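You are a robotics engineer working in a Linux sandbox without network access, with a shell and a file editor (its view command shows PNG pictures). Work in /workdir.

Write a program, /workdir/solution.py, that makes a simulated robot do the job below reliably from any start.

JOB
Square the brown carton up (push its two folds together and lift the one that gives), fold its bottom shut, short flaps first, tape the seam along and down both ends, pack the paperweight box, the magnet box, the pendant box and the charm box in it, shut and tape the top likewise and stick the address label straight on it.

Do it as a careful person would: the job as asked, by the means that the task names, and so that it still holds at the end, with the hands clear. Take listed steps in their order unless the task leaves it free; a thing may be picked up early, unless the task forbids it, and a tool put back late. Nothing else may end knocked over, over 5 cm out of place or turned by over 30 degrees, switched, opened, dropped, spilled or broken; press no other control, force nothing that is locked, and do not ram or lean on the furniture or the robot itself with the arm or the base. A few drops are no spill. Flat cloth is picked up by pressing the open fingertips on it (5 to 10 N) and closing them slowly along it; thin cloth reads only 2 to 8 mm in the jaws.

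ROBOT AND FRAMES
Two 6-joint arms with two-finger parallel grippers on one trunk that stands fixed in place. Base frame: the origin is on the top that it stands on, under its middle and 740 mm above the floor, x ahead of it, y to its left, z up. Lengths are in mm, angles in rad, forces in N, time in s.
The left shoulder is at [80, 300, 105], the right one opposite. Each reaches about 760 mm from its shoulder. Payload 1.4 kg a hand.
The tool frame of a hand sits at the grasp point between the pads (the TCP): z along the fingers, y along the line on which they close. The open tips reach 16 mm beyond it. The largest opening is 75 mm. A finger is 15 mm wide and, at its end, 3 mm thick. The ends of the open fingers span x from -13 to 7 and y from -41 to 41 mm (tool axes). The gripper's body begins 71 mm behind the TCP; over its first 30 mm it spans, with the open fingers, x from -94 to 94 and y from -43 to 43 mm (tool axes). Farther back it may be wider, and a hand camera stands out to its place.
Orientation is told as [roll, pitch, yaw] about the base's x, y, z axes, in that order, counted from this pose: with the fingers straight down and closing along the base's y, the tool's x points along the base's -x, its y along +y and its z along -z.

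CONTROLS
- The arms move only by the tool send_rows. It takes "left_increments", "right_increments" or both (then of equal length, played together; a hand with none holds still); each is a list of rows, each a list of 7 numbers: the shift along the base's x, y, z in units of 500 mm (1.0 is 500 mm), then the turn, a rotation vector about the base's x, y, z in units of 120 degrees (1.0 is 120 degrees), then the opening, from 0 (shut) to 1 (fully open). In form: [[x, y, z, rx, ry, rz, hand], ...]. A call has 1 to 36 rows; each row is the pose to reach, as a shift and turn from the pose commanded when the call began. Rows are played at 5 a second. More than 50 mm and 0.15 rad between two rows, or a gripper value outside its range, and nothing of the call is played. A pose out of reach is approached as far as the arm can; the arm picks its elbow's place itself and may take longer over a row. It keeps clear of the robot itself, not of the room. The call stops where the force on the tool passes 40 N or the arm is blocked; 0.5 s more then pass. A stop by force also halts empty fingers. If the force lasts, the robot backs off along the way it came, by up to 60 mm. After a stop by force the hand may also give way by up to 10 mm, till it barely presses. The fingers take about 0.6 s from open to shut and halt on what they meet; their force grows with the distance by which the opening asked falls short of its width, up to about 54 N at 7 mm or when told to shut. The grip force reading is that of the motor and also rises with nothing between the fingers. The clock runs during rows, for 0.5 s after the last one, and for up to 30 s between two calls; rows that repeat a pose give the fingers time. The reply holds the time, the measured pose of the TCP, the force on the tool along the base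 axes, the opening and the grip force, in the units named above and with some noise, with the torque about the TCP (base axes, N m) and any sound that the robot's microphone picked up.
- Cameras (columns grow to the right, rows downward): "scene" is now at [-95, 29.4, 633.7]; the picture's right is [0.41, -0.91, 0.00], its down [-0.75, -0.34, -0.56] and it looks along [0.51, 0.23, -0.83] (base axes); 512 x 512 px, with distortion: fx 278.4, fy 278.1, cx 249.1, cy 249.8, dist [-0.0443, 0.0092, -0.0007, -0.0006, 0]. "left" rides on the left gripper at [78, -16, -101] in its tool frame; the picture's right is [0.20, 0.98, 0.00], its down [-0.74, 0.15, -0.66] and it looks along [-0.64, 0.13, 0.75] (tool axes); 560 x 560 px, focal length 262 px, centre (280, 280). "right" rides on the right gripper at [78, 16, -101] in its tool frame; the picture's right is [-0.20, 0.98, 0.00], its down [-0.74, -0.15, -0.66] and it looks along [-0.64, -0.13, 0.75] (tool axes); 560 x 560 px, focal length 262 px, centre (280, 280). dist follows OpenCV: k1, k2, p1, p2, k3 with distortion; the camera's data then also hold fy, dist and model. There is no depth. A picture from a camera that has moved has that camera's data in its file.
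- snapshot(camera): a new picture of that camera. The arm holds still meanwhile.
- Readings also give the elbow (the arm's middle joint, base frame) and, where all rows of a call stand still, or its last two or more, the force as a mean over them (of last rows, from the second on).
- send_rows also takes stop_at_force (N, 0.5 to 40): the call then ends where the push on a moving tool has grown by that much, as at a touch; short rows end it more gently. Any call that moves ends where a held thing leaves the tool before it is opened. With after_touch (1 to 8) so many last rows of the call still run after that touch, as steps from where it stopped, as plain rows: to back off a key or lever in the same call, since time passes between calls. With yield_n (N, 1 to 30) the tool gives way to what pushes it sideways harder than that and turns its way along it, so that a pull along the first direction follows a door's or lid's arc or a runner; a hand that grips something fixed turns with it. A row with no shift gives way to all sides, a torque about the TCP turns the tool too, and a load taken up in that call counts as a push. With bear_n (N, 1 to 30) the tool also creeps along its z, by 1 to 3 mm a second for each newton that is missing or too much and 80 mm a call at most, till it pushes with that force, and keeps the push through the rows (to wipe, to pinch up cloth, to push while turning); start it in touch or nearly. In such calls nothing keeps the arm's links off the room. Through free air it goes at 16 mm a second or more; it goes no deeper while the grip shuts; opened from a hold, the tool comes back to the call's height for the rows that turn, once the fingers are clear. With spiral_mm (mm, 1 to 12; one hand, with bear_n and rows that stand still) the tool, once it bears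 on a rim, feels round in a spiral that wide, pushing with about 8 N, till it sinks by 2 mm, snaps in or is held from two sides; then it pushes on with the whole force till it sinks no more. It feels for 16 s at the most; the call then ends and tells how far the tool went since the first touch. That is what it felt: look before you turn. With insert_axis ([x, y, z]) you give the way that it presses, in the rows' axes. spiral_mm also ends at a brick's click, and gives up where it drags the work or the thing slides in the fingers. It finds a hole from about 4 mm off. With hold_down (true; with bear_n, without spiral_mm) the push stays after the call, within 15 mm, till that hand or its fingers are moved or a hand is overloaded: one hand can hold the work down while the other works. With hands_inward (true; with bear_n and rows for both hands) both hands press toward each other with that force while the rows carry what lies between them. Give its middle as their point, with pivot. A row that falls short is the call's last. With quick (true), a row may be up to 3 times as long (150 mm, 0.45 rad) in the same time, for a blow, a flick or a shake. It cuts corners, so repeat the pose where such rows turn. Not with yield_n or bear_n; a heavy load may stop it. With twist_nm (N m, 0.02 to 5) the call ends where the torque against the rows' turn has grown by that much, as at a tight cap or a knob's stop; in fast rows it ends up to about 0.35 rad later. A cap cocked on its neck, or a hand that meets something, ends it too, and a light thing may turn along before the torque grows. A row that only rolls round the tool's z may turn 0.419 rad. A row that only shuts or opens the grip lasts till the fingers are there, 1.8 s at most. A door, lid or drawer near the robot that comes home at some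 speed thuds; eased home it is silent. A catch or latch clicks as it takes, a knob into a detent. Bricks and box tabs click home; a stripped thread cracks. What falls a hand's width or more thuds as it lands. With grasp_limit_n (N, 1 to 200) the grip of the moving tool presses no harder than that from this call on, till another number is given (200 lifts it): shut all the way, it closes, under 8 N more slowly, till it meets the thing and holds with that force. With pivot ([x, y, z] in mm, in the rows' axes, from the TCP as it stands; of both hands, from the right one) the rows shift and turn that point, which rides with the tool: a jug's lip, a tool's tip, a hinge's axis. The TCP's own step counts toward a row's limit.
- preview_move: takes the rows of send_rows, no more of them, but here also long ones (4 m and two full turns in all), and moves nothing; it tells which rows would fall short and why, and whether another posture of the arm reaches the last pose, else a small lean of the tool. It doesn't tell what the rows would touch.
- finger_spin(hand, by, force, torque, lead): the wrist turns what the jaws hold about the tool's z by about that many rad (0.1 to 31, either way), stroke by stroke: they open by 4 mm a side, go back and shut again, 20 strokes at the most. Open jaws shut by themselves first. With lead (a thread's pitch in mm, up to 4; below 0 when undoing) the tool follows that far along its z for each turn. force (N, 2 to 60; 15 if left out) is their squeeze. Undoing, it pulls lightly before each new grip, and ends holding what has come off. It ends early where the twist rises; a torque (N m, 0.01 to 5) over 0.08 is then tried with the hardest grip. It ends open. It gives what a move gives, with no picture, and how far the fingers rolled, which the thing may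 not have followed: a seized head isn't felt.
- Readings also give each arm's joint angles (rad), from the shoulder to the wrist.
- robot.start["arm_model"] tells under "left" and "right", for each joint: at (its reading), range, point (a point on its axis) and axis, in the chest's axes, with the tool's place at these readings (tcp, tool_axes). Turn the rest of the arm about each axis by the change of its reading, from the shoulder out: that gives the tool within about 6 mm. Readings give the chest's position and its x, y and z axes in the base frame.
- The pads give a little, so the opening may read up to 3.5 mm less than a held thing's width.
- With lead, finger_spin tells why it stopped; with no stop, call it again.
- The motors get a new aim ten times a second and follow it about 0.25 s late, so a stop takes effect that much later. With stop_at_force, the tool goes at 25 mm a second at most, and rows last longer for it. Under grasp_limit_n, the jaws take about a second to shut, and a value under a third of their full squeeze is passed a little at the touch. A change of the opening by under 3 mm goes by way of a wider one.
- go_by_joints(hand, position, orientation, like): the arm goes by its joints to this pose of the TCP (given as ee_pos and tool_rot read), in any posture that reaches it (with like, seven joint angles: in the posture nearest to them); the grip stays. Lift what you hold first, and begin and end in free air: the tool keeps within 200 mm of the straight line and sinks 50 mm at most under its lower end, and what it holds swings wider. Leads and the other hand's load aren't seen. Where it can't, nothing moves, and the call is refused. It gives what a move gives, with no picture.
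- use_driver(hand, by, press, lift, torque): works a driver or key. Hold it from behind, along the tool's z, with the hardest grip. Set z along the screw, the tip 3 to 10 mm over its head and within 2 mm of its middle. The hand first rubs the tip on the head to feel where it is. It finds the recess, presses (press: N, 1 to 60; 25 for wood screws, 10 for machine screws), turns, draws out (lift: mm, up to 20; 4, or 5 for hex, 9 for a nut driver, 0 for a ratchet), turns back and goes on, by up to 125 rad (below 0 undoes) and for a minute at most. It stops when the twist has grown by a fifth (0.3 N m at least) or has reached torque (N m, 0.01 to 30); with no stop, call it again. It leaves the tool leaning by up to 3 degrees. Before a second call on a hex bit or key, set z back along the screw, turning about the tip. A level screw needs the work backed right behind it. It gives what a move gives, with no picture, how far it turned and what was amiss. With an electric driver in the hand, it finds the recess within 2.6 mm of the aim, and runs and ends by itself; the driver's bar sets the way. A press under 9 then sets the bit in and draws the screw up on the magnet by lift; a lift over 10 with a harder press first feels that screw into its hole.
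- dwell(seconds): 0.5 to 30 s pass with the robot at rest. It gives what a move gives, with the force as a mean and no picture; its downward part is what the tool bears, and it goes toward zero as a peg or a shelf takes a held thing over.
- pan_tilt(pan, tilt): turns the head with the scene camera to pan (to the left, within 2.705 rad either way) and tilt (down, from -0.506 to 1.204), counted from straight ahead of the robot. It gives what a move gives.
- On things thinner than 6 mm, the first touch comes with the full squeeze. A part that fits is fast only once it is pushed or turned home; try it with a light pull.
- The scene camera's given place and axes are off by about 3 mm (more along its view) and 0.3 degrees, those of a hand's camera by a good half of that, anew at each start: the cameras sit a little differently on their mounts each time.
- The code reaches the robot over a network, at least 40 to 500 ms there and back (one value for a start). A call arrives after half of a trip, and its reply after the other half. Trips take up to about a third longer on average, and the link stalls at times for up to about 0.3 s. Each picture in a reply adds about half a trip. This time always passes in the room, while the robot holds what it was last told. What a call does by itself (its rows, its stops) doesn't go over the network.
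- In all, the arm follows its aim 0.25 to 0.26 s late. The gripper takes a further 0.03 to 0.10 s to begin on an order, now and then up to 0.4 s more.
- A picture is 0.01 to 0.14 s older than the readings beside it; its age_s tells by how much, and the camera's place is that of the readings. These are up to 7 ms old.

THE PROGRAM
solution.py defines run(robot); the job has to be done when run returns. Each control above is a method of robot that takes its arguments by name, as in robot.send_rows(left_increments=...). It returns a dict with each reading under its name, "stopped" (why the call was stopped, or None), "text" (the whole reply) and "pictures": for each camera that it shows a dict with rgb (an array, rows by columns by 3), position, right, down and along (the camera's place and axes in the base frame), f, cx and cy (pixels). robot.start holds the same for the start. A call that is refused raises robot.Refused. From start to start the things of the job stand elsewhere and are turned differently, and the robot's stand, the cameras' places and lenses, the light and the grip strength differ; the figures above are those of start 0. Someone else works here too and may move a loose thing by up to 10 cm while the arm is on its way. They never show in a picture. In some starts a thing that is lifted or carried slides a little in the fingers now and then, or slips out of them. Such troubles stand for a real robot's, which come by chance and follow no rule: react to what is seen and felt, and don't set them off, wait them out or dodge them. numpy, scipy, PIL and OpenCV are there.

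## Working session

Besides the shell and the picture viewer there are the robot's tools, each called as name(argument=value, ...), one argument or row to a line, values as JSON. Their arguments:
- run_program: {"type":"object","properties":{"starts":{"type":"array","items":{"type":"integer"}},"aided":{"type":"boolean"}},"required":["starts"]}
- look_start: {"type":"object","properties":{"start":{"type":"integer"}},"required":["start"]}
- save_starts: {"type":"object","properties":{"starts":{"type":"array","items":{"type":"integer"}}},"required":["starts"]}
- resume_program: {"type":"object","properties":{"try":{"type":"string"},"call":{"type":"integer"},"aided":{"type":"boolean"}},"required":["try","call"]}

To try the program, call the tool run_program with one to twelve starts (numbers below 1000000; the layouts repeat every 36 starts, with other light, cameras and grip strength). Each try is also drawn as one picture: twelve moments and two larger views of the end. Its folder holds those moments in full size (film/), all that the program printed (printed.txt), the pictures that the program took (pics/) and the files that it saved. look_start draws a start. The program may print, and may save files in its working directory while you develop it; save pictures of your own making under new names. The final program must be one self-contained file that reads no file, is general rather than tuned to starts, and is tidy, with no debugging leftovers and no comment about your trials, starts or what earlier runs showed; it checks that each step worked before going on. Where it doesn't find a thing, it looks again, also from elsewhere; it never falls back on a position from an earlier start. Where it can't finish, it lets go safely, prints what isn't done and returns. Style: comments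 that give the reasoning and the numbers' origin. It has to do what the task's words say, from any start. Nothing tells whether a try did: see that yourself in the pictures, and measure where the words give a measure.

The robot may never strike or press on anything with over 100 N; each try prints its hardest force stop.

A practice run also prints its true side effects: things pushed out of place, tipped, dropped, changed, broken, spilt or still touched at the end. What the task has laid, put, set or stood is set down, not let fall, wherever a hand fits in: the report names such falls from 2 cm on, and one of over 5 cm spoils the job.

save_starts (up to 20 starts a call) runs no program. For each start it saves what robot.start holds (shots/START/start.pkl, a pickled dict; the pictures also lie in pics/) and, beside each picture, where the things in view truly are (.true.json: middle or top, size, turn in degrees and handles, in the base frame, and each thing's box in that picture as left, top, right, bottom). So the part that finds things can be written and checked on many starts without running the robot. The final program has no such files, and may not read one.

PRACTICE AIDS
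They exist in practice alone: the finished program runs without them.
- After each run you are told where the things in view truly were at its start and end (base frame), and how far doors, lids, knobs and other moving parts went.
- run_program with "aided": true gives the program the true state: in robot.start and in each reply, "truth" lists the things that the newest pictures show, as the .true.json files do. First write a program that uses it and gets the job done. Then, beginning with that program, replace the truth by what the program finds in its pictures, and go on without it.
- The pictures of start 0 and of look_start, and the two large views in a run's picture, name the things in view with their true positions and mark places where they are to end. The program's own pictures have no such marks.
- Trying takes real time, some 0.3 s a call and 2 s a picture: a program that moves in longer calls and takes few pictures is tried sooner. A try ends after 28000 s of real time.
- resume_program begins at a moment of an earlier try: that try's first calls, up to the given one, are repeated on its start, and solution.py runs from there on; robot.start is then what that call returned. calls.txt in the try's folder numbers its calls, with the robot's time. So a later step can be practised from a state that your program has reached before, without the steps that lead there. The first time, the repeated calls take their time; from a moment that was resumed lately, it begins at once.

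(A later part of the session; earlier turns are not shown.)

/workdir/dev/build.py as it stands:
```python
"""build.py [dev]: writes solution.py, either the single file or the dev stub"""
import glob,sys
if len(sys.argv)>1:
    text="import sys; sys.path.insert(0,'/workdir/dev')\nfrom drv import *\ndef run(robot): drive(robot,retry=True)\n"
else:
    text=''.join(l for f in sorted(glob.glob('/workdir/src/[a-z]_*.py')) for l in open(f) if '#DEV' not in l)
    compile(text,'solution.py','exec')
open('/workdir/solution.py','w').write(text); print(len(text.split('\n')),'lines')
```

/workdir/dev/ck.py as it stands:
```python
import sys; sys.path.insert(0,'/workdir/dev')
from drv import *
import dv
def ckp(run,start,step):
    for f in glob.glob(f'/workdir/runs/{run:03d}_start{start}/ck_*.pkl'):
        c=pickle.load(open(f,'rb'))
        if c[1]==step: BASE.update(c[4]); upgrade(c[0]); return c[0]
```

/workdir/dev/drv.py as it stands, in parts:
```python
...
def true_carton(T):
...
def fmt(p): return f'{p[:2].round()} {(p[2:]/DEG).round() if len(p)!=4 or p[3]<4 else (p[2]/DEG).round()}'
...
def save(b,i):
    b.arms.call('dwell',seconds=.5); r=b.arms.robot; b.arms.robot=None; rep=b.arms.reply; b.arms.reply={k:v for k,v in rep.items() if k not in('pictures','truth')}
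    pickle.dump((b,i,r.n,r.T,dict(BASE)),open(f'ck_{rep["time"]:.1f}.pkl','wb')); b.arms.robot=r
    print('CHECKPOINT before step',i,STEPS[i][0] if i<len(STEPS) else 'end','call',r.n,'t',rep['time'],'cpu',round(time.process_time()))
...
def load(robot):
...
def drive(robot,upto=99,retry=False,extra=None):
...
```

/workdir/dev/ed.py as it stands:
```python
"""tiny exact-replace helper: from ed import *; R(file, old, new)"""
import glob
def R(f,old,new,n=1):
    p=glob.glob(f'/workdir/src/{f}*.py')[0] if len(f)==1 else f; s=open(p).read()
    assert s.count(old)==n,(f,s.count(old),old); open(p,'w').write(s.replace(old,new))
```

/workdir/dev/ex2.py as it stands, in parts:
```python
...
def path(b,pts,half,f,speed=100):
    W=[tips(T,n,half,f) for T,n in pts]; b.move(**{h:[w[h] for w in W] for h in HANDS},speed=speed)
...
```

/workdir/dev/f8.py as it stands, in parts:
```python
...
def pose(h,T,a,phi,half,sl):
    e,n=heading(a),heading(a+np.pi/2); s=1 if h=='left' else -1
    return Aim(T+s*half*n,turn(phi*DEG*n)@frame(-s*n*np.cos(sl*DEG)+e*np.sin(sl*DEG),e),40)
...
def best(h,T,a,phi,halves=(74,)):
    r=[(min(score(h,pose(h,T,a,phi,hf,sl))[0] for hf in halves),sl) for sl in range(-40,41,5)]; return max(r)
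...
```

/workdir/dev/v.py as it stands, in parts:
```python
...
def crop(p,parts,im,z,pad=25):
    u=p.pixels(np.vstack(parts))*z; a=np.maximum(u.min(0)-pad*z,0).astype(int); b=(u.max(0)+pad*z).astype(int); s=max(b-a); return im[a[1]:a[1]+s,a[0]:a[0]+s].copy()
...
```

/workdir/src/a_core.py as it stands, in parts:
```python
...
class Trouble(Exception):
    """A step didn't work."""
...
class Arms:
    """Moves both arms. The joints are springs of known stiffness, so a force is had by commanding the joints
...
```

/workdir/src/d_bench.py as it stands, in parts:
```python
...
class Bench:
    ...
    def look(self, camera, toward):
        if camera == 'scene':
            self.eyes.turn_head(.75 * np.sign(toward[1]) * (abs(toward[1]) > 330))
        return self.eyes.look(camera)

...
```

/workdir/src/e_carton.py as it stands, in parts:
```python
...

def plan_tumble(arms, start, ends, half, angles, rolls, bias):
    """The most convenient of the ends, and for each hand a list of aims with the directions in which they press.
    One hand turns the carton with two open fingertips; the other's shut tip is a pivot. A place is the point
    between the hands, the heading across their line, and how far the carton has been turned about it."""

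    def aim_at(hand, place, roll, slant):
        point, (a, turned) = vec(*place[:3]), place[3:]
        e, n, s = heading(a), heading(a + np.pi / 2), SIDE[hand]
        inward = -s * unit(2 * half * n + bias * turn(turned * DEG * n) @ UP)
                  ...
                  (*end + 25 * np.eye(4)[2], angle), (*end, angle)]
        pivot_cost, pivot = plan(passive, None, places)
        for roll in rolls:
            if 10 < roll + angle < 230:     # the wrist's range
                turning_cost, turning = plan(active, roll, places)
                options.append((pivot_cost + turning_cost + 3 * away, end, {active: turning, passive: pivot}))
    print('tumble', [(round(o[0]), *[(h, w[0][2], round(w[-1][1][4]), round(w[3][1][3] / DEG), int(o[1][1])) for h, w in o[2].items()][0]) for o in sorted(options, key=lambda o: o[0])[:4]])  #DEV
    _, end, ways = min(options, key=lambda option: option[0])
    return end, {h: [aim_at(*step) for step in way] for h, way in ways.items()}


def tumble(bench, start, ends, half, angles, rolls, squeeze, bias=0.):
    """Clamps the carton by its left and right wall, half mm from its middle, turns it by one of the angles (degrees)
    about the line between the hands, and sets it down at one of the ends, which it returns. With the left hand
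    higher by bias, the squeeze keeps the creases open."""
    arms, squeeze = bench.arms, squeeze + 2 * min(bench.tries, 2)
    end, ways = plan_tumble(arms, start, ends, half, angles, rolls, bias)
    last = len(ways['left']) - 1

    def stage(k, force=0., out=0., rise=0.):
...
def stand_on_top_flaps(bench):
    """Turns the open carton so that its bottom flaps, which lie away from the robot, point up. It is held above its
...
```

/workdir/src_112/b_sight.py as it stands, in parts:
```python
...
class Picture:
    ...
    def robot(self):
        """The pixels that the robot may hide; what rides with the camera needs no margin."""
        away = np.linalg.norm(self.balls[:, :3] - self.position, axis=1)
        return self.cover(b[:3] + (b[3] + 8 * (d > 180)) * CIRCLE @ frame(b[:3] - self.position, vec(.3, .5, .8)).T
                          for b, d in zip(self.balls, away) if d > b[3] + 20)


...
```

View /workdir/runs/114_start1325/film.png

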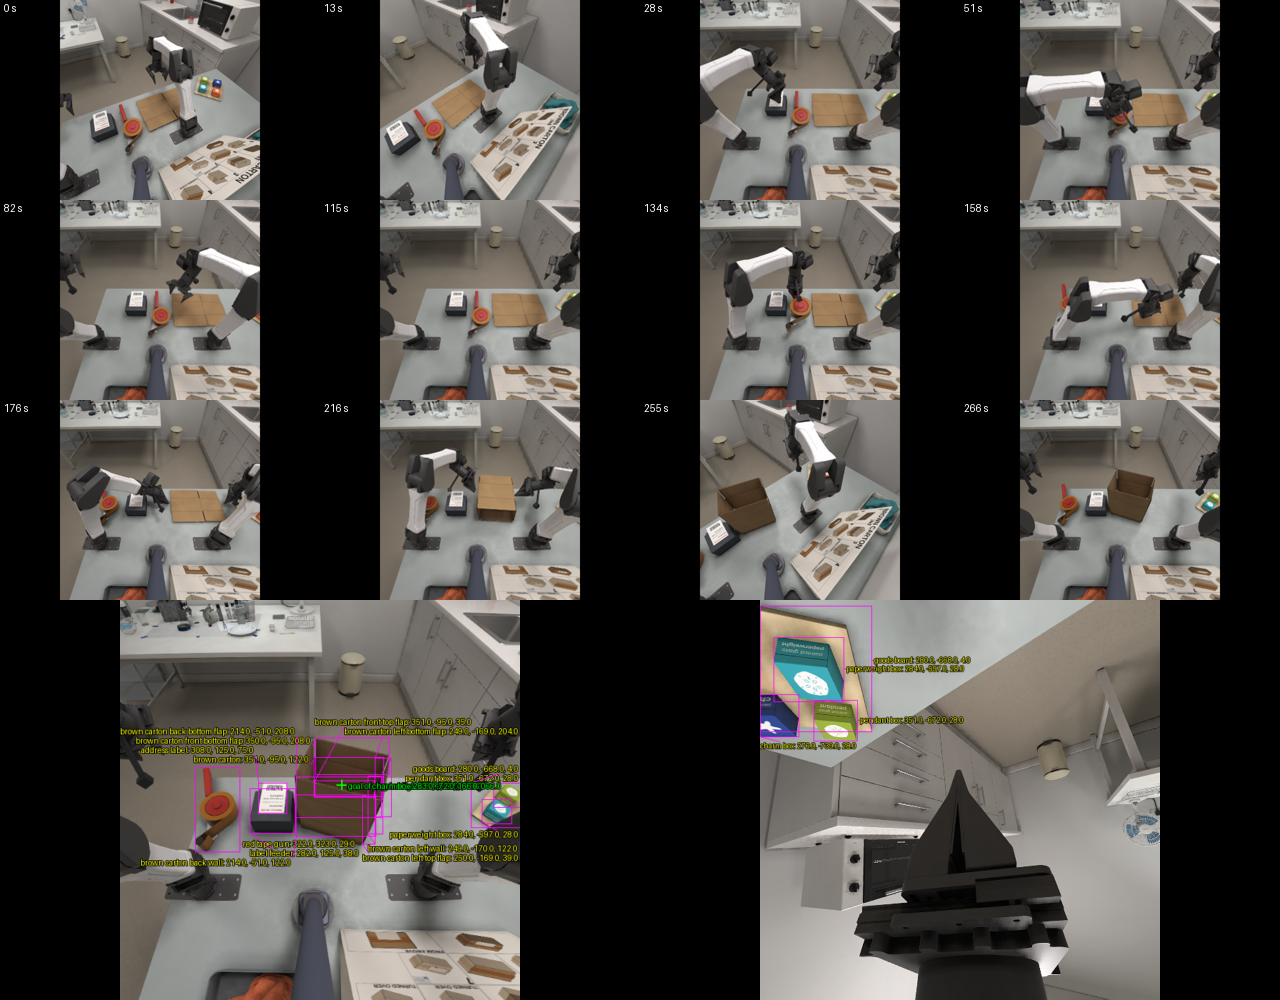

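```bash
cd /workdir; for d in runs/0[89]*/ runs/10*/ runs/11[04]*/; do [ -f $d/log.txt ] || continue; awk -v d=$d '/STEP 4/{f=1} /STEP 5/{f=0} f&&/^tumble/{t=$2 $3 $4 $7} f&&/tumble:/{n++; a[n]=$0} END{if(n>3){s=a[n-2]; sub(/.*tumble:[0-9]+/,"",s); print d,t,s}}' $d/log.txt; done | grep "135" | sed -E 's/ F\[[^]]*\]//g' | cut -c1-170; grep CHECK runs/114_start1325/log.txt
```

```text
runs/082_start13/ [('right',195,48,('left',  L [269 72 151] off[-1 -3 5] 2d g0 R [276 -135 147] off[-3 1 2] 1d g40
runs/088_start10/ [(102,'left',135,-71),  L [269 35 155] off[3 -3 10] 3d g50 R [281 -174 147] off[-2 3 2] 1d g0
runs/088_start19/ [(48,'left',135,-30),  L [271 76 156] off[5 -1 11] 2d g50 R [280 -131 147] off[-3 4 2] 2d g0
runs/088_start32/ [(120,'left',135,-69),  L [269 33 160] off[3 -7 15] 4d g50 R [280 -172 147] off[-3 3 1] 2d g0
runs/092_start16/ [(161,'left',135,-75),  L [279 29 178] off[4 -5 16] 4d g50 R [283 -175 165] off[-5 6 4] 2d g0
runs/092_start190/ [(153,'left',135,-70),  L [279 34 178] off[4 -4 17] 4d g50 R [282 -169 164] off[-5 7 3] 3d g0
runs/092_start235/ [(54,'left',135,-30),  L [281 74 173] off[6 -3 12] 3d g50 R [283 -133 163] off[-4 3 2] 2d g0
runs/092_start284/ [(149,'left',135,-70),  L [280 34 178] off[5 -4 17] 4d g50 R [281 -169 166] off[-6 7 4] 3d g0
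runs/104_start110/ [(48,'left',135,-30),  L [280 76 142] off[5 -0 9] 2d g50 R [280 -132 136] off[-7 3 2] 2d g0
runs/105_start1030/ [(151,'left',135,-73),  L [280 31 178] off[5 -3 16] 4d g50 R [283 -174 164] off[-4 5 2] 2d g0
runs/108_start1479/ [(83,'left',135,-75),  L [280 28 177] off[5 -3 15] 3d g51 R [283 -176 163] off[-4 3 2] 2d g0
runs/114_start10/ [(149,'left',135,-71),  L [281 35 171] off[6 -1 9] 3d g50 R [283 -172 163] off[-4 5 1] 2d g0
runs/114_start1325/ [(483,'left',135,-72),  L [269 16 162] off[-6 -21 29] 9d g50 R [278 -164 149] off[-9 14 16] 5d g0
runs/114_start16/ [(255,'left',135,-75),  L [265 14 158] off[-10 -21 24] 8d g50 R [278 -167 148] off[-9 14 14] 5d g0
runs/114_start22/ [(201,'left',135,-74),  L [270 15 160] off[-5 -20 27] 8d g50 R [277 -161 154] off[-10 18 21] 7d g0
runs/114_start2405/ [(216,'left',135,-75),  L [263 10 163] off[-12 -24 29] 9d g50 R [278 -168 148] off[-9 13 15] 5d g0
runs/114_start32/ [(153,'left',135,-68),  L [279 35 177] off[4 -3 16] 4d g50 R [282 -168 164] off[-6 6 2] 3d g0
CHECKPOINT before step 1 making room call 72 t 115.0 cpu 20
CHECKPOINT before step 2 laying the flat carton in front call 96 t 149.2 cpu 24
CHECKPOINT before step 3 squaring the carton up call 110 t 168.3 cpu 25
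CHECKPOINT before step 4 standing it bottom up call 131 t 205.7 cpu 26
```

```bash
cd /workdir; cat > /tmp/t.py <<'E'
import sys; sys.path.insert(0,'/workdir/dev')
from ck import *
import re
src=open('/workdir/src/e_carton.py').read()
f=src[src.index('def plan_tumble'):src.index('def tumble(')].replace("    return end, {h","    print('   ',{h:[s[3] for s in w] for h,w in ways.items()}['left'], ways['right'][0][3]); raise Trouble()\n    return end, {h")
exec(f,dv.__dict__)
for r,s in ((114,1325),(114,16),(114,22),(114,2405),(114,10),(114,32),(108,1479),(105,1030),(92,16),(104,110)):
    b=ckp(r,s,4)
    if b is None: continue
    print(r,s,fmt(b.pose['carton']))
    try: dv.stand_on_top_flaps(b)
    except Trouble: pass
E
python /tmp/t.py | cut -c1-200; cat > solution.py <<'E'
import sys; sys.path.insert(0,'/workdir/dev')
from drv import *
import dv
def extra(b):
    follow=Arms.follow
    def f(s,*stages,**k):
        if len(stages)<5: return follow(s,*stages,**k)
        for st in stages:
            follow(s,st,**k); b.look('scene',vec(300,0,0)); print('   T',s.robot.n,true_carton(s.robot.fresh))
    Arms.follow=f
    dv.stand_on_top_flaps(b)
def run(robot): drive(robot,extra=extra)
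E
```

```text
114 1325 [ 315. -127.] [85. 82.]
tumble [(483, 'left', 135, -90, 14, -72), (585, 'left', 135, -90, 14, -92), (601, 'left', 135, -90, 20, -92), (601, 'left', 135, -90, 20, -72)]
    [35, 22, 9, 9, 9, 9, 22, 9, 9, 22, 35] (55, 75)
114 16 [ 268. -116.] [93. 79.]
tumble [(255, 'left', 135, -90, 14, -75), (330, 'left', 135, -90, 14, -95), (330, 'left', 135, -90, 14, -120), (347, 'left', 135, -90, 20, -75)]
    [35, 35, 9, 9, 9, 9, 22, 9, 9, 22, 35] (55, 75)
114 22 [ 265. -119.] [98. 78.]
tumble [(201, 'left', 135, -90, 14, -74), (240, 'left', 135, -90, 14, -94), (243, 'left', 135, -90, 14, -119), (257, 'left', 135, -90, 20, -74)]
    [35, 22, 9, 9, 9, 9, 22, 9, 9, 22, 35] (55, 75)
114 2405 [ 288. -121.] [97. 80.]
tumble [(216, 'left', 135, -90, 14, -75), (324, 'left', 135, -90, 14, -95), (339, 'left', 135, -90, 20, -75), (341, 'left', 135, -90, 20, -95)]
    [35, 35, 9, 9, 9, 9, 22, 9, 9, 22, 35] (55, 75)
114 10 [ 286. -114.] [94. 80.]
tumble [(149, 'left', 135, -90, 14, -71), (182, 'left', 135, -90, 14, -116), (182, 'left', 135, -90, 14, -91), (195, 'left', 135, -90, 20, -116)]
    [35, 35, 9, 9, 9, 9, 22, 9, 9, 22, 35] (55, 75)
114 32 [ 298. -114.] [89. 80.]
tumble [(153, 'left', 135, -90, 14, -68), (188, 'left', 135, -90, 14, -93), (204, 'left', 135, -90, 20, -68), (206, 'left', 135, -90, 20, -93)]
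    [35, 35, 9, 9, 9, 9, 22, 9, 9, 22, 35] (55, 75)
108 1479 [299. -85.] [89. 80.]
tumble [(83, 'left', 135, -90, 14, -75), (105, 'right', 195, -90, -14, -30), (108, 'left', 135, -90, 20, -75), (117, 'right', 195, -90, -20, -30)]
    [35, 9, 9, 9, 9, 9, 9, 9, 9, 9, 9] (55, 75)
105 1030 [ 286. -127.] [90. 81.]
tumble [(151, 'left', 135, -90, 14, -73), (210, 'left', 135, -90, 14, -93), (214, 'left', 135, -90, 14, -118), (226, 'left', 135, -90, 20, -73)]
    [35, 35, 9, 9, 9, 9, 22, 9, 9, 22, 35] (55, 75)
92 16 [ 289. -138.] [89. 80.]
tumble [(161, 'left', 135, -90, 14, -75), (186, 'left', 135, -90, 14, -95), (186, 'left', 135, -90, 14, -120), (203, 'left', 135, -90, 20, -75)]
    [35, 35, 9, 9, 9, 9, 22, 9, 9, 22, 35] (55, 75)
104 110 [282. -37.] [93. 84.]
tumble [(48, 'left', 135, -90, 14, -30), (48, 'left', 135, -90, 14, -50), (48, 'left', 135, -90, 14, -75), (69, 'left', 135, -90, 20, -30)]
    [22, 9, 9, 9, 9, 9, 9, 9, 9, 9, 9] (55, 75)
```

resume_program(
  try="114_start1325",
  call=131,
  aided=true,
)

```text
start 1325: the program ran to its end; ended at 243 s after 31 calls; force stops 0; side effects: none; picture: runs/115_start1325/film.png
truly, at the start (base frame, mm): paperweight box middle [284.0, -597.0, 28.0], turned -136.0 degrees; brown carton inside top [322.0, -340.0, 74.0], turned 90.0 degrees; magnet box middle [209.0, -664.0, 28.0], turned -144.0 degrees; pendant box middle [351.0, -672.0, 28.0], turned -141.0 degrees; charm box middle [276.0, -739.0, 28.0], turned -133.0 degrees; address label middle [308.0, 125.0, 75.0], turned 90.0 degrees; brown carton front bottom flap middle [363.0, -340.0, 2.0], turned to 0.0 degrees (shut 90.0, open 0.0); brown carton left bottom flap middle [359.0, -370.0, 8.0], turned to 0.0 degrees (shut 90.0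, open 0.0); brown carton back bottom flap middle [363.0, -200.0, 11.0], turned to 0.0 degrees (shut 90.0, open 0.0); brown carton left wall middle [277.0, -370.0, 8.0], turned to 2.0 degrees (shut 90.0, open 0.0); brown carton back wall middle [277.0, -200.0, 11.0], turned to 178.0 degrees (shut 90.0, open 0.0); label feeder middle [282.0, 125.0, 38.0], turned 90.0 degrees; brown carton front top flap middle [191.0, -340.0, 2.0], turned to 0.0 degrees (shut 90.0, open 0.0); brown carton left top flap middle [195.0, -370.0, 8.0], turned to 0.0 degrees (shut 90.0, open 0.0); brown carton back top flap middle [191.0, -200.0, 11.0], turned to 0.0 degrees (shut 90.0, open 0.0); red tape gun middle [242.0, -15.0, 29.0], turned 180.0 degrees
truly, at the end (base frame, mm): brown carton middle [353.0, -94.0, 122.0], turned 70.0 degrees; paperweight box middle [284.0, -597.0, 28.0], turned -136.0 degrees; brown carton inside top [286.0, -70.0, 166.0], turned 70.0 degrees; pendant box middle [351.0, -672.0, 28.0], turned -141.0 degrees; address label middle [308.0, 125.0, 75.0], turned 90.0 degrees; brown carton left wall middle [251.0, -166.0, 122.0], turned to 90.5 degrees (shut 90.0, open 0.0); brown carton left bottom flap middle [251.0, -166.0, 204.0], turned to 0.4 degrees (shut 90.0, open 0.0); brown carton right wall middle [319.0, 26.0, 122.0], turned to 90.5 degrees (shut 90.0, open 0.0); brown carton right bottom flap middle [320.0, 26.0, 204.0], turned to 0.1 degrees (shut 90.0, open 0.0); label feeder middle [282.0, 125.0, 38.0], turned 90.0 degrees; brown carton left top flap middle [252.0, -165.0, 39.0], turned to 1.2 degrees (shut 90.0, open 0.0); brown carton right top flap middle [320.0, 25.0, 39.0], turned to 0.6 degrees (shut 90.0, open 0.0); brown carton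 back wall middle [218.0, -47.0, 122.0], turned to 89.5 degrees (shut 90.0, open 0.0); brown carton back bottom flap middle [218.0, -47.0, 208.0], turned to 0.0 degrees (shut 90.0, open 0.0); brown carton front bottom flap middle [353.0, -93.0, 208.0], turned to 0.8 degrees (shut 90.0, open 0.0); brown carton back top flap middle [218.0, -47.0, 35.0], turned to 0.4 degrees (shut 90.0, open 0.0)
truly, parts that move: brown carton front bottom flap turns from 90 (shut) to 0 (open) degrees: 0 at the start, 0 to 0.8 on the way, 0.8 at the end; brown carton left bottom flap turns from 90 (shut) to 0 (open) degrees: 0 at the start, 0 to 0.5 on the way, 0.4 at the end; brown carton back bottom flap turns from 90 (shut) to 0 (open) degrees: 0 at the start, 0 to 0 on the way, 0 at the end; brown carton left wall turns from 90 (shut) to 0 (open) degrees: 2 at the start, 2 to 135 on the way, 90.5 at the end; brown carton back wall turns from 90 (shut) to 0 (open) degrees: 178 at the start, 45 to 178 on the way, 89.5 at the end; brown carton front top flap turns from 90 (shut) to 0 (open) degrees: 0 at the start, 0 to 1.4 on the way, 1.4 at the end; brown carton left top flap turns from 90 (shut) to 0 (open) degrees: 0 at the start, 0 to 5.8 on the way, 1.2 at the end; brown carton back top flap turns from 90 (shut) to 0 (open) degrees: 0 at the start, 0 to 0.6 on the way, 0.4 at the end
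```

```bash
cd /workdir; cp solution.py /tmp/probe_tumble.py; python dev/build.py; grep -vE "^resumed" runs/115_start1325/log.txt | sed -E 's/ F\[[^]]*\]//g' | cut -c1-150 | tail -32; ls runs/115_start1325/pics | grep png | tr '\n' ' '
```

```text
2206 lines
tumble [(483, 'left', 135, -90, 14, -72), (585, 'left', 135, -90, 14, -92), (601, 'left', 135, -90, 20, -92), (601, 'left', 135, -90, 20, -72)]
132 212s tumble:275 L [355 76 128] off[-1 0 0] 1d g30
133 213s tumble:275 L [345 20 108] off[1 -0 3] 6d g50
134 215s tumble:275 R [322 -248  89] off[0 -2 -1] 1d g0
135 216s tumble:276 L [343 10 104] off[1 3 -1] 3d g50 R [322 -234  90] off[-1 -2 -1] 1d g0
136 217s tumble:276 L [342  7 105] off[1 3 -1] 3d g50 R [324 -232  90] off[0 -2 -1] 1d g0
137 CONFIRM carton [ 315. -127.] [86. 82.] ov 0.97 was [ 315. -127.] [85. 82.]
138 219s tumble:278 L [341 -5 107] off[1 2 3] 1d g50 R [325 -220  93] off[1 -2 1] 0d g0
139 220s tumble:280 L [341 -9 109] off[0 -4 5] 2d g50 R [321 -217  94] off[-3 3 2] 1d g0
140 221s tumble:283 L [344 -10 121] off[3 -4 -8] 2d g50 R [316 -214 115] off[-8 6 -1] 3d g0
   T 141 [ 313. -108.   91.] a=-98 ez=[-99.  13.  -1.] th=98 
142 224s tumble:283 L [318 28 187] off[9 -3 -2] 2d g50 R [352 -170 181] off[-8 5 4] 3d g0
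   T 143 [314. -71. 160.] a=-80 ez=[-98. -17.  -1.] th=100 
144 226s tumble:283 L [316 29 192] off[9 -1 4] 2d g50 R [353 -169 182] off[-9 6 5] 3d g0
   T 145 [320. -68. 161.] a=-81 ez=[-95. -16. -27.] th=100 
146 228s tumble:283 L [315 29 195] off[8 -1 7] 2d g50 R [353 -169 183] off[-10  6  5] 3d g0
   T 147 [327. -66. 161.] a=-82 ez=[-85. -13. -51.] th=100 
148 230s tumble:283 L [312 28 196] off[7 -2 9] 2d g50 R [354 -168 183] off[-10  6  5] 3d g0
   T 149 [334. -65. 163.] a=-82 ez=[-69. -10. -72.] th=100 
150 232s tumble:283 L [312 28 197] off[9 -3 11] 3d g50 R [356 -168 184] off[-9 6 4] 3d g0
   T 151 [342. -63. 167.] a=-83 ez=[-48.  -5. -88.] th=102 
152 233s tumble:283 L [301 20 195] off[-3 -10 11] 3d g51 R [354 -161 190] off[-12 13  9] 4d g0
   T 153 [314. -68. 167.] a=-95 ez=[-31.   7. -95.] th=115 
154 235s tumble:283 L [296 19 193] off[-7 -10 10] 4d g51 R [353 -160 194] off[-13 14 11] 5d g0
   T 155 [307. -70. 158.] a=-94 ez=[-58. -10. -81.] th=115 
156 237s tumble:283 L [265 23 176] off[-10 -13 15] 6d g51 R [278 -164 175] off[-9 14 14] 6d g0
   T 157 [275. -64. 138.] a=-112 ez=[-13.   9. -99.] th=117 
158 240s tumble:285 L [267 17 160] off[-8 -21 27] 9d g51 R [276 -163 150] off[-12 15 16] 6d g0
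159 242s tumble:286 L [272 67 142] off[-0 0 -7] 1d g51 R [286 -206 148] off[-3 2 -1] 0d g0
FAILED stand_on_top_flaps:305 tumble:287 check:33 Trouble: the carton has slipped from the hands
END [285. -70. 122.] a=-110 ez=[  -0.   -0. -100.] th=90 
165_scene.png 169_scene.png 171_scene.png 173_scene.png 175_scene.png 177_scene.png 179_scene.png 181_scene.png 183_scene.png 185_scene.png 188_scene.png 189_left.png 190_right.png 
```

```bash
cd /workdir; cat > /tmp/e2.py <<'E'
import sys; sys.path.insert(0,'/workdir/dev')
from ed import *
R('e','''        """A turning hand may slant anew at each place, about its two tips; the pivot keeps one lean."""''',
'''        """The pivot keeps one lean. A turning hand may slant anew about its two tips, but not while it turns."""''')
R('e','''        best = [costs.sum(0).argmin()] * len(places) if roll is None else costs.argmin(1)
''','''        best, steady = costs.argmin(1), slice(None) if roll is None else slice(2, -2)
        best[steady] = costs[steady].sum(0).argmin()
''')
E
python /tmp/e2.py; cp /tmp/probe_tumble.py solution.py
```

```text
(no output)
```

resume_program(
  try="114_start1325",
  call=131,
  aided=true,
)

```text
start 1325: the program ran to its end; ended at 247 s after 31 calls; force stops 0; side effects: none; picture: runs/116_start1325/film.png
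truly, at the start (base frame, mm): paperweight box middle [284.0, -597.0, 28.0], turned -136.0 degrees; brown carton inside top [322.0, -340.0, 74.0], turned 90.0 degrees; magnet box middle [209.0, -664.0, 28.0], turned -144.0 degrees; pendant box middle [351.0, -672.0, 28.0], turned -141.0 degrees; charm box middle [276.0, -739.0, 28.0], turned -133.0 degrees; address label middle [308.0, 125.0, 75.0], turned 90.0 degrees; brown carton front bottom flap middle [363.0, -340.0, 2.0], turned to 0.0 degrees (shut 90.0, open 0.0); brown carton left bottom flap middle [359.0, -370.0, 8.0], turned to 0.0 degrees (shut 90.0, open 0.0); brown carton back bottom flap middle [363.0, -200.0, 11.0], turned to 0.0 degrees (shut 90.0, open 0.0); brown carton left wall middle [277.0, -370.0, 8.0], turned to 2.0 degrees (shut 90.0, open 0.0); brown carton back wall middle [277.0, -200.0, 11.0], turned to 178.0 degrees (shut 90.0, open 0.0); label feeder middle [282.0, 125.0, 38.0], turned 90.0 degrees; brown carton front top flap middle [191.0, -340.0, 2.0], turned to 0.0 degrees (shut 90.0, open 0.0); brown carton left top flap middle [195.0, -370.0, 8.0], turned to 0.0 degrees (shut 90.0, open 0.0); brown carton back top flap middle [191.0, -200.0, 11.0], turned to 0.0 degrees (shut 90.0, open 0.0); red tape gun middle [242.0, -15.0, 29.0], turned 180.0 degrees
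truly, at the end (base frame, mm): brown carton middle [369.0, -71.0, 122.0], turned 87.0 degrees; paperweight box middle [284.0, -597.0, 28.0], turned -136.0 degrees; brown carton inside top [298.0, -68.0, 166.0], turned 87.0 degrees; pendant box middle [351.0, -672.0, 28.0], turned -141.0 degrees; charm box middle [276.0, -739.0, 28.0], turned -133.0 degrees; address label middle [308.0, 125.0, 75.0], turned 90.0 degrees; red tape gun middle [322.0, 323.0, 29.0], turned -160.0 degrees; brown carton left bottom flap middle [292.0, -170.0, 204.0], turned to 0.4 degrees (shut 90.0, open 0.0); brown carton left wall middle [292.0, -171.0, 122.0], turned to 91.0 degrees (shut 90.0, open 0.0); brown carton front bottom flap middle [369.0, -71.0, 208.0], turned to 0.8 degrees (shut 90.0, open 0.0); goods board middle [280.0, -668.0, 4.0], turned -139.0 degrees; brown carton back bottom flap middle [226.0, -67.0, 208.0], turned to 0.0 degrees (shut 90.0, open 0.0); label feeder middle [282.0, 125.0, 38.0], turned 90.0 degrees; brown carton back wall middle [226.0, -67.0, 122.0], turned to 89.0 degrees (shut 90.0, open 0.0); brown carton right bottom flap middle [303.0, 33.0, 204.0], turned to -0.0 degrees (shut 90.0, open 0.0); brown carton front top flap middle [369.0, -71.0, 35.0], turned to 0.1 degrees (shut 90.0, open 0.0)
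truly, parts that move: brown carton front bottom flap turns from 90 (shut) to 0 (open) degrees: 0 at the start, 0 to 0.8 on the way, 0.8 at the end; brown carton left bottom flap turns from 90 (shut) to 0 (open) degrees: 0 at the start, 0 to 0.4 on the way, 0.4 at the end; brown carton back bottom flap turns from 90 (shut) to 0 (open) degrees: 0 at the start, 0 to 0 on the way, 0 at the end; brown carton left wall turns from 90 (shut) to 0 (open) degrees: 2 at the start, 2 to 104.5 on the way, 91 at the end; brown carton back wall turns from 90 (shut) to 0 (open) degrees: 178 at the start, 75.5 to 178 on the way, 89 at the end; brown carton front top flap turns from 90 (shut) to 0 (open) degrees: 0 at the start, 0 to 0.1 on the way, 0.1 at the end; brown carton left top flap turns from 90 (shut) to 0 (open) degrees: 0 at the start, 0 to 1.3 on the way, 1.2 at the end; brown carton back top flap turns from 90 (shut) to 0 (open) degrees: 0 at the start, 0 to 0.5 on the way, 0.5 at the end
```

```bash
cd /workdir; python dev/build.py; grep -vE "^resumed" runs/116_start1325/log.txt | sed -E 's/ F\[[^]]*\]//g' | cut -c1-150 | grep -E "^tumble|   T|:28[0-9]|FAIL|END"
```

```text
2207 lines
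tumble [(497, 'left', 135, -90, 14, -72), (599, 'left', 135, -90, 14, -92), (616, 'left', 135, -90, 20, -92), (616, 'left', 135, -90, 20, -72)]
139 219s tumble:281 L [342 -9 108] off[1 -4 4] 2d g50 R [321 -217  93] off[-3 3 2] 2d g0
140 220s tumble:284 L [345 -11 121] off[4 -4 -8] 2d g50 R [317 -215 115] off[-7 5 -2] 3d g0
   T 141 [ 313. -108.   91.] a=-97 ez=[-99.  12.  -1.] th=98 
142 223s tumble:284 L [318 29 187] off[9 -2 -2] 2d g50 R [352 -169 182] off[-9 6 6] 3d g0
   T 143 [314. -70. 161.] a=-80 ez=[-98. -18.   1.] th=100 
144 225s tumble:284 L [318 29 194] off[10 -2 5] 2d g50 R [353 -169 182] off[-9 6 5] 3d g0
   T 145 [321. -68. 162.] a=-81 ez=[-95. -16. -26.] th=99 
146 227s tumble:284 L [315 28 196] off[9 -2 8] 2d g50 R [354 -169 183] off[-9 6 5] 3d g0
   T 147 [328. -67. 162.] a=-81 ez=[-85. -14. -51.] th=99 
148 228s tumble:284 L [312 28 198] off[7 -2 11] 2d g50 R [355 -169 183] off[-10  6  5] 3d g0
   T 149 [334. -66. 164.] a=-81 ez=[-70. -11. -71.] th=99 
150 230s tumble:284 L [310 27 200] off[6 -3 14] 3d g50 R [356 -168 184] off[-10  6  4] 3d g0
   T 151 [340. -64. 169.] a=-82 ez=[-49.  -5. -87.] th=100 
152 232s tumble:284 L [307 25 200] off[4 -4 15] 3d g50 R [358 -168 185] off[-9 6 4] 2d g0
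   T 153 [345. -63. 173.] a=-81 ez=[-26.  -0. -96.] th=100 
154 234s tumble:284 L [304 25 200] off[1 -5 17] 3d g50 R [358 -168 185] off[-9 6 2] 2d g0
   T 155 [348. -63. 179.] a=-81 ez=[  -2.    5. -100.] th=101 
156 236s tumble:284 L [278 31 178] off[3 -5 17] 4d g50 R [281 -172 166] off[-6 7 5] 3d g0
   T 157 [299. -66. 158.] a=-96 ez=[   3.    5. -100.] th=102 
158 238s tumble:286 L [276 27 155] off[1 -10 22] 6d g50 R [281 -174 137] off[-6 5 3] 2d g0
159 240s tumble:287 L [272 68 142] off[-1 1 -6] 1d g50 R [286 -207 147] off[-3 1 -2] 0d g0
```

```bash
cd /workdir; nproc; cat > dev/ends.py <<'E'
"""montage of the carton's top in the last scene pictures and of the far-wall looks"""
import sys,glob,os,json
sys.path.insert(0,'/workdir/dev')
from PIL import Image, ImageDraw
import numpy as np
D=sorted(glob.glob(f'/workdir/runs/{int(sys.argv[1]):03d}_start*'))
D=[d for d in D if 'Not done' not in open(d+'/printed.txt').read()]
W=Image.new('RGB',(4*400,((len(D)+3)//4)*400))
for k,d in enumerate(D):
    f=sorted(glob.glob(d+'/pics/*_scene.png'),key=lambda f:int(os.path.basename(f).split('_')[0]))
    f=[x for x in f if abs(json.load(open(x[:-4]+'.json'))['along'][1])<.1][-1]
    im=Image.open(f).convert('RGB').crop((96,130,416,370)).resize((400,300),Image.LANCZOS)
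    ImageDraw.Draw(im).text((4,4),d.split('start')[1],fill=(255,255,0)); W.paste(im,(400*(k%4),300*(k//4)))
W.crop((0,0,1600,300*((len(D)+3)//4))).save('/workdir/pics/m.png')
E
python dev/ends.py 112
```

```text
2
```

View /workdir/pics/m.png

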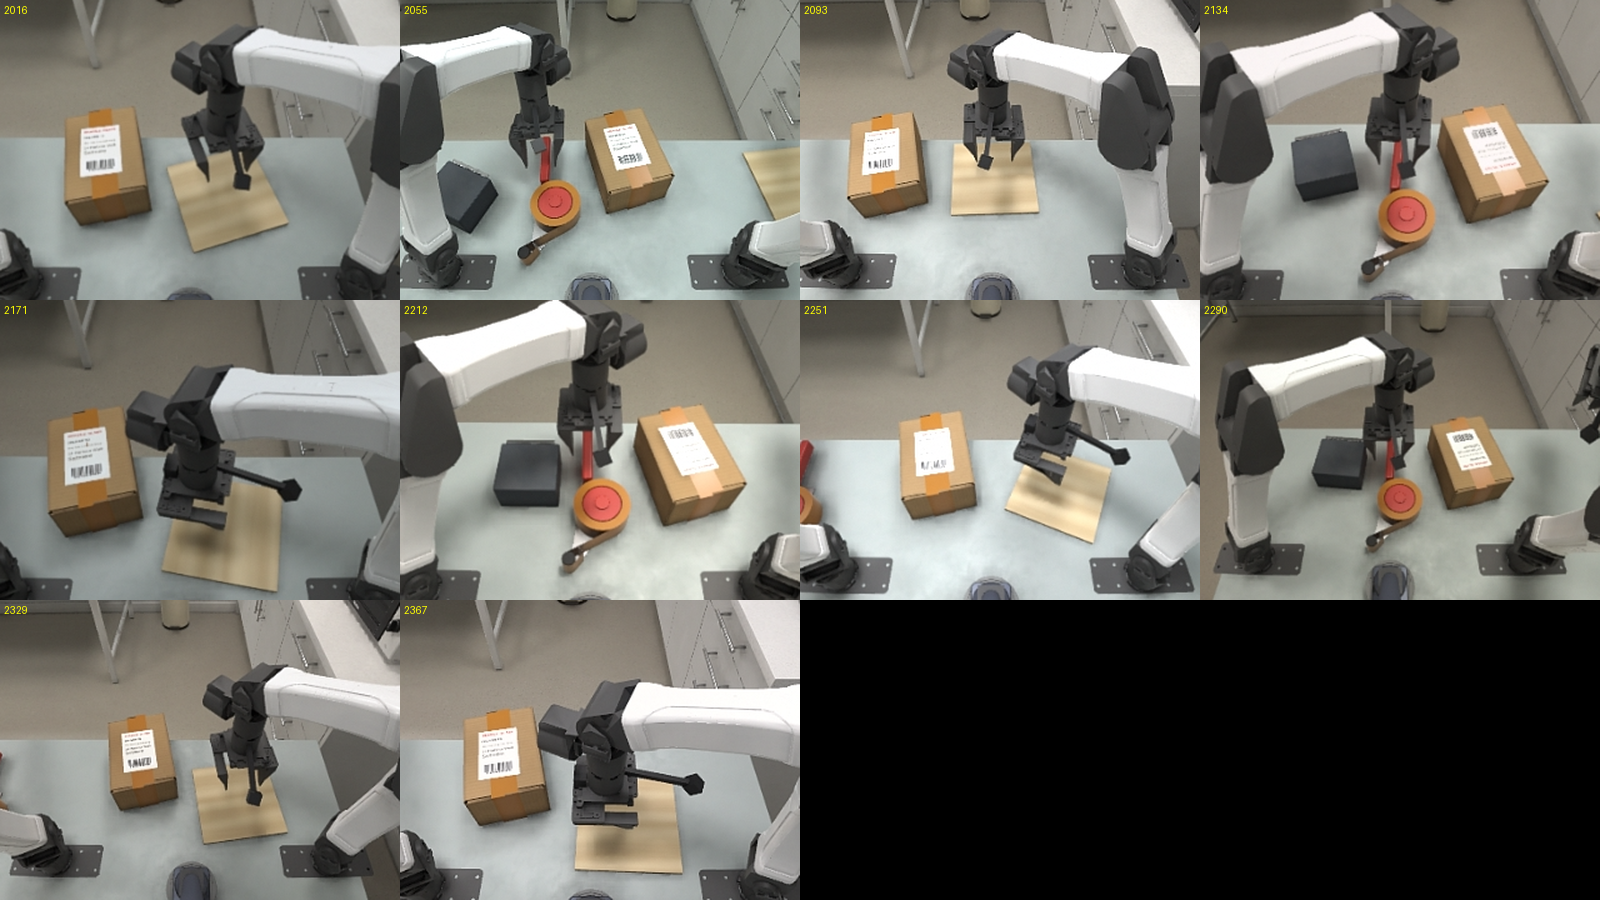

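```bash
cd /workdir; (timeout 100 env LIM=4 UPTO=9 python dev/plan.py 29 11 & timeout 100 env LIM=4 UPTO=9 python dev/plan.py 3 28; wait) 2>&1 | grep -v ^tumble | cut -c1-400; python dev/build.py; python -m pyflakes solution.py 2>/dev/null; cp solution.py sol_117.py; rm -rf src_117; cp -r src src_117
```

```text
29
3
11 [5] fold_short_flaps.r.colum=-17 [6] swing*.r.colum=-8
28 [5] fold_short_flaps.r.colum=-17 [6] swing*.r.colum=-8
2207 lines
```

run_program(
  starts=[3053,3094,3128,3145,3184,3215,3268,3283,3331,3372,3385,3446],
)

```text
start 3053: the program ran to its end; ended at 970 s after 614 calls; force stops 1, the hardest at 43 N; side effects: none; picture: runs/117_start3053/film.png
truly, at the start (base frame, mm): paperweight box middle [284.0, -597.0, 28.0], turned -136.0 degrees; brown carton inside top [322.0, -340.0, 74.0], turned 90.0 degrees; magnet box middle [209.0, -664.0, 28.0], turned -144.0 degrees; pendant box middle [351.0, -672.0, 28.0], turned -141.0 degrees; charm box middle [276.0, -739.0, 28.0], turned -133.0 degrees; address label middle [308.0, 125.0, 75.0], turned 90.0 degrees; brown carton front bottom flap middle [363.0, -340.0, 2.0], turned to 0.0 degrees (shut 90.0, open 0.0); brown carton left bottom flap middle [359.0, -370.0, 8.0], turned to 0.0 degrees (shut 90.0, open 0.0); brown carton back bottom flap middle [363.0, -200.0, 11.0], turned to 0.0 degrees (shut 90.0, open 0.0); brown carton left wall middle [277.0, -370.0, 8.0], turned to 2.0 degrees (shut 90.0, open 0.0); brown carton back wall middle [277.0, -200.0, 11.0], turned to 178.0 degrees (shut 90.0, open 0.0); label feeder middle [282.0, 125.0, 38.0], turned 90.0 degrees; brown carton front top flap middle [191.0, -340.0, 2.0], turned to 0.0 degrees (shut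 90.0, open 0.0); brown carton left top flap middle [195.0, -370.0, 8.0], turned to 0.0 degrees (shut 90.0, open 0.0); brown carton back top flap middle [191.0, -200.0, 11.0], turned to 0.0 degrees (shut 90.0, open 0.0); red tape gun middle [242.0, -15.0, 29.0], turned 180.0 degrees
truly, at the end (base frame, mm): address label middle [297.0, -187.0, 105.0], turned 104.0 degrees; brown carton front top flap middle [308.0, -228.0, 103.0], turned to 90.3 degrees (shut 90.0, open 0.0); brown carton right top flap middle [233.0, -204.0, 98.0], turned to 91.2 degrees (shut 90.0, open 0.0); brown carton left top flap middle [364.0, -182.0, 99.0], turned to 90.0 degrees (shut 90.0, open 0.0); brown carton back top flap middle [288.0, -158.0, 103.0], turned to 90.0 degrees (shut 90.0, open 0.0); brown carton right wall middle [198.0, -212.0, 52.0], turned to 87.2 degrees (shut 90.0, open 0.0); brown carton left wall middle [398.0, -173.0, 52.0], turned to 87.2 degrees (shut 90.0, open 0.0); brown carton back wall middle [282.0, -123.0, 52.0], turned to 92.8 degrees (shut 90.0, open 0.0); goods board middle [280.0, -668.0, 4.0], turned -139.0 degrees; brown carton back bottom flap middle [288.0, -158.0, 2.0], turned to 90.0 degrees (shut 90.0, open 0.0); label feeder middle [282.0, 125.0, 38.0], turned 90.0 degrees
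truly, parts that move: brown carton front bottom flap turns from 90 (shut) to 0 (open) degrees: 0 at the start, 0 to 90.4 on the way, 90.1 at the end; brown carton left bottom flap turns from 90 (shut) to 0 (open) degrees: 0 at the start, 0 to 172 on the way, 89.7 at the end; brown carton back bottom flap turns from 90 (shut) to 0 (open) degrees: 0 at the start, -0.2 to 90.4 on the way, 90 at the end; brown carton left wall turns from 90 (shut) to 0 (open) degrees: 2 at the start, 2 to 135 on the way, 87.2 at the end; brown carton back wall turns from 90 (shut) to 0 (open) degrees: 178 at the start, 45 to 178 on the way, 92.8 at the end; brown carton front top flap turns from 90 (shut) to 0 (open) degrees: 0 at the start, -0.6 to 90.4 on the way, 90.3 at the end; brown carton left top flap turns from 90 (shut) to 0 (open) degrees: 0 at the start, -2.6 to 131.6 on the way, 90 at the end; brown carton back top flap turns from 90 (shut) to 0 (open) degrees: 0 at the start, -0.6 to 90.3 on the way, 90 at the end
While squaring the carton up: the fold has slipped away.
While putting the board and the gun back: a move ended early (stopped in row 11 (left hand): the force on the tool passed its limit at 43 N (the readings are from after the stop); the commanded pose is now the measured one).

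start 3094: the program ran to its end; ended at 837 s after 560 calls; force stops 0; side effects: none; picture: runs/117_start3094/film.png
truly, at the start (base frame, mm): brown carton middle [246.0, 304.0, 2.0], turned 173.0 degrees; paperweight box middle [281.0, -56.0, 28.0], turned -156.0 degrees; brown carton inside top [252.0, 348.0, 74.0], turned 173.0 degrees; magnet box middle [187.0, -91.0, 28.0], turned -164.0 degrees; pendant box middle [316.0, -149.0, 28.0], turned -161.0 degrees; charm box middle [222.0, -184.0, 28.0], turned -153.0 degrees; address label middle [231.0, 680.0, 75.0], turned 75.0 degrees; brown carton left wall middle [276.0, 300.0, 8.0], turned to 2.0 degrees (shut 90.0, open 0.0); brown carton left bottom flap middle [286.0, 381.0, 8.0], turned to 0.0 degrees (shut 90.0, open 0.0); brown carton left top flap middle [265.0, 218.0, 8.0], turned to 0.0 degrees (shut 90.0, open 0.0); brown carton front bottom flap middle [257.0, 389.0, 2.0], turned to 0.0 degrees (shut 90.0, open 0.0); brown carton front top flap middle [235.0, 218.0, 2.0], turned to 0.0 degrees (shut 90.0, open 0.0); goods board middle [252.0, -120.0, 4.0], turned -159.0 degrees; red tape gun middle [212.0, 504.0, 29.0], turned 179.0 degrees; brown carton back wall middle [107.0, 322.0, 11.0], turned to 178.0 degrees (shut 90.0, open 0.0); brown carton back bottom flap middle [118.0, 407.0, 11.0], turned to 0.0 degrees (shut 90.0, open 0.0)
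truly, at the end (base frame, mm): brown carton middle [309.0, 62.0, 52.0], turned -169.0 degrees; address label middle [293.0, 135.0, 105.0], turned -79.0 degrees; red tape gun middle [211.0, 506.0, 29.0], turned 179.0 degrees; brown carton back top flap middle [283.0, 167.0, 103.0], turned to 90.0 degrees (shut 90.0, open 0.0); brown carton back wall middle [276.0, 202.0, 52.0], turned to 92.7 degrees (shut 90.0, open 0.0); brown carton right top flap middle [228.0, 122.0, 99.0], turned to 90.8 degrees (shut 90.0, open 0.0); brown carton front top flap middle [303.0, 98.0, 103.0], turned to 90.3 degrees (shut 90.0, open 0.0); label feeder middle [206.0, 688.0, 38.0], turned 75.0 degrees; brown carton right wall middle [193.0, 114.0, 52.0], turned to 87.3 degrees (shut 90.0, open 0.0); goods board middle [259.0, -123.0, 4.0], turned -160.0 degrees
truly, parts that move: brown carton left wall turns from 90 (shut) to 0 (open) degrees: 2 at the start, 2 to 135 on the way, 87.3 at the end; brown carton left bottom flap turns from 90 (shut) to 0 (open) degrees: 0 at the start, 0 to 172 on the way, 89.7 at the end; brown carton left top flap turns from 90 (shut) to 0 (open) degrees: 0 at the start, -1.6 to 130.2 on the way, 90 at the end; brown carton front bottom flap turns from 90 (shut) to 0 (open) degrees: 0 at the start, -0.1 to 90.4 on the way, 90.1 at the end; brown carton front top flap turns from 90 (shut) to 0 (open) degrees: 0 at the start, -1.3 to 90.4 on the way, 90.3 at the end; brown carton back wall turns from 90 (shut) to 0 (open) degrees: 178 at the start, 45 to 178 on the way, 92.7 at the end; brown carton back bottom flap turns from 90 (shut) to 0 (open) degrees: 0 at the start, 0 to 90.3 on the way, 90 at the end; brown carton back top flap turns from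 90 (shut) to 0 (open) degrees: 0 at the start, -0.9 to 90.3 on the way, 90 at the end

start 3128: the program ran to its end; ended at 925 s after 556 calls; force stops 0; side effects: none; picture: runs/117_start3128/film.png
truly, at the start (base frame, mm): paperweight box middle [263.0, -734.0, 28.0], turned 23.0 degrees; brown carton inside top [273.0, -322.0, 74.0], turned 129.0 degrees; magnet box middle [357.0, -700.0, 28.0], turned 15.0 degrees; pendant box middle [229.0, -640.0, 28.0], turned 18.0 degrees; charm box middle [323.0, -606.0, 28.0], turned 26.0 degrees; address label middle [324.0, 153.0, 75.0], turned 90.0 degrees; brown carton left bottom flap middle [321.0, -322.0, 8.0], turned to 0.0 degrees (shut 90.0, open 0.0); brown carton front bottom flap middle [305.0, -296.0, 2.0], turned to 0.0 degrees (shut 90.0, open 0.0); label feeder middle [298.0, 153.0, 38.0], turned 90.0 degrees; brown carton left wall middle [257.0, -373.0, 8.0], turned to 2.0 degrees (shut 90.0, open 0.0); brown carton back bottom flap middle [218.0, -187.0, 11.0], turned to 0.0 degrees (shut 90.0, open 0.0); brown carton left top flap middle [192.0, -425.0, 8.0], turned to 0.0 degrees (shut 90.0, open 0.0); brown carton back wall middle [150.0, -241.0, 11.0], turned to 178.0 degrees (shut 90.0, open 0.0); brown carton front top flap middle [170.0, -404.0, 2.0], turned to 0.0 degrees (shut 90.0, open 0.0); brown carton right wall middle [131.0, -217.0, 4.0], turned to 2.0 degrees (shut 90.0, open 0.0); red tape gun middle [254.0, -20.0, 29.0], turned -175.0 degrees
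truly, at the end (base frame, mm): brown carton middle [312.0, -269.0, 52.0], turned -170.0 degrees; address label middle [299.0, -195.0, 106.0], turned 99.0 degrees; brown carton front top flap middle [306.0, -234.0, 103.0], turned to 90.3 degrees (shut 90.0, open 0.0); brown carton right top flap middle [232.0, -210.0, 99.0], turned to 91.1 degrees (shut 90.0, open 0.0); brown carton back top flap middle [289.0, -164.0, 103.0], turned to 89.9 degrees (shut 90.0, open 0.0); brown carton right wall middle [197.0, -217.0, 52.0], turned to 88.4 degrees (shut 90.0, open 0.0); brown carton left wall middle [398.0, -180.0, 52.0], turned to 88.4 degrees (shut 90.0, open 0.0); label feeder middle [298.0, 153.0, 38.0], turned 90.0 degrees; brown carton back wall middle [283.0, -129.0, 52.0], turned to 91.6 degrees (shut 90.0, open 0.0); goods board middle [293.0, -670.0, 4.0], turned 20.0 degrees
truly, parts that move: brown carton left bottom flap turns from 90 (shut) to 0 (open) degrees: 0 at the start, 0 to 172 on the way, 89.7 at the end; brown carton front bottom flap turns from 90 (shut) to 0 (open) degrees: 0 at the start, 0 to 90.4 on the way, 90 at the end; brown carton left wall turns from 90 (shut) to 0 (open) degrees: 2 at the start, 2 to 135 on the way, 88.4 at the end; brown carton back bottom flap turns from 90 (shut) to 0 (open) degrees: 0 at the start, -0.7 to 90.3 on the way, 90 at the end; brown carton left top flap turns from 90 (shut) to 0 (open) degrees: 0 at the start, -2 to 123.8 on the way, 90 at the end; brown carton back wall turns from 90 (shut) to 0 (open) degrees: 178 at the start, 45 to 178 on the way, 91.6 at the end; brown carton front top flap turns from 90 (shut) to 0 (open) degrees: 0 at the start, 0 to 90.4 on the way, 90.3 at the end; brown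 carton right wall turns from 90 (shut) to 0 (open) degrees: 2 at the start, 2 to 105.2 on the way, 88.4 at the end

start 3145: the program ran to its end; ended at 1005 s after 576 calls; force stops 0; side effects: none; picture: runs/117_start3145/film.png
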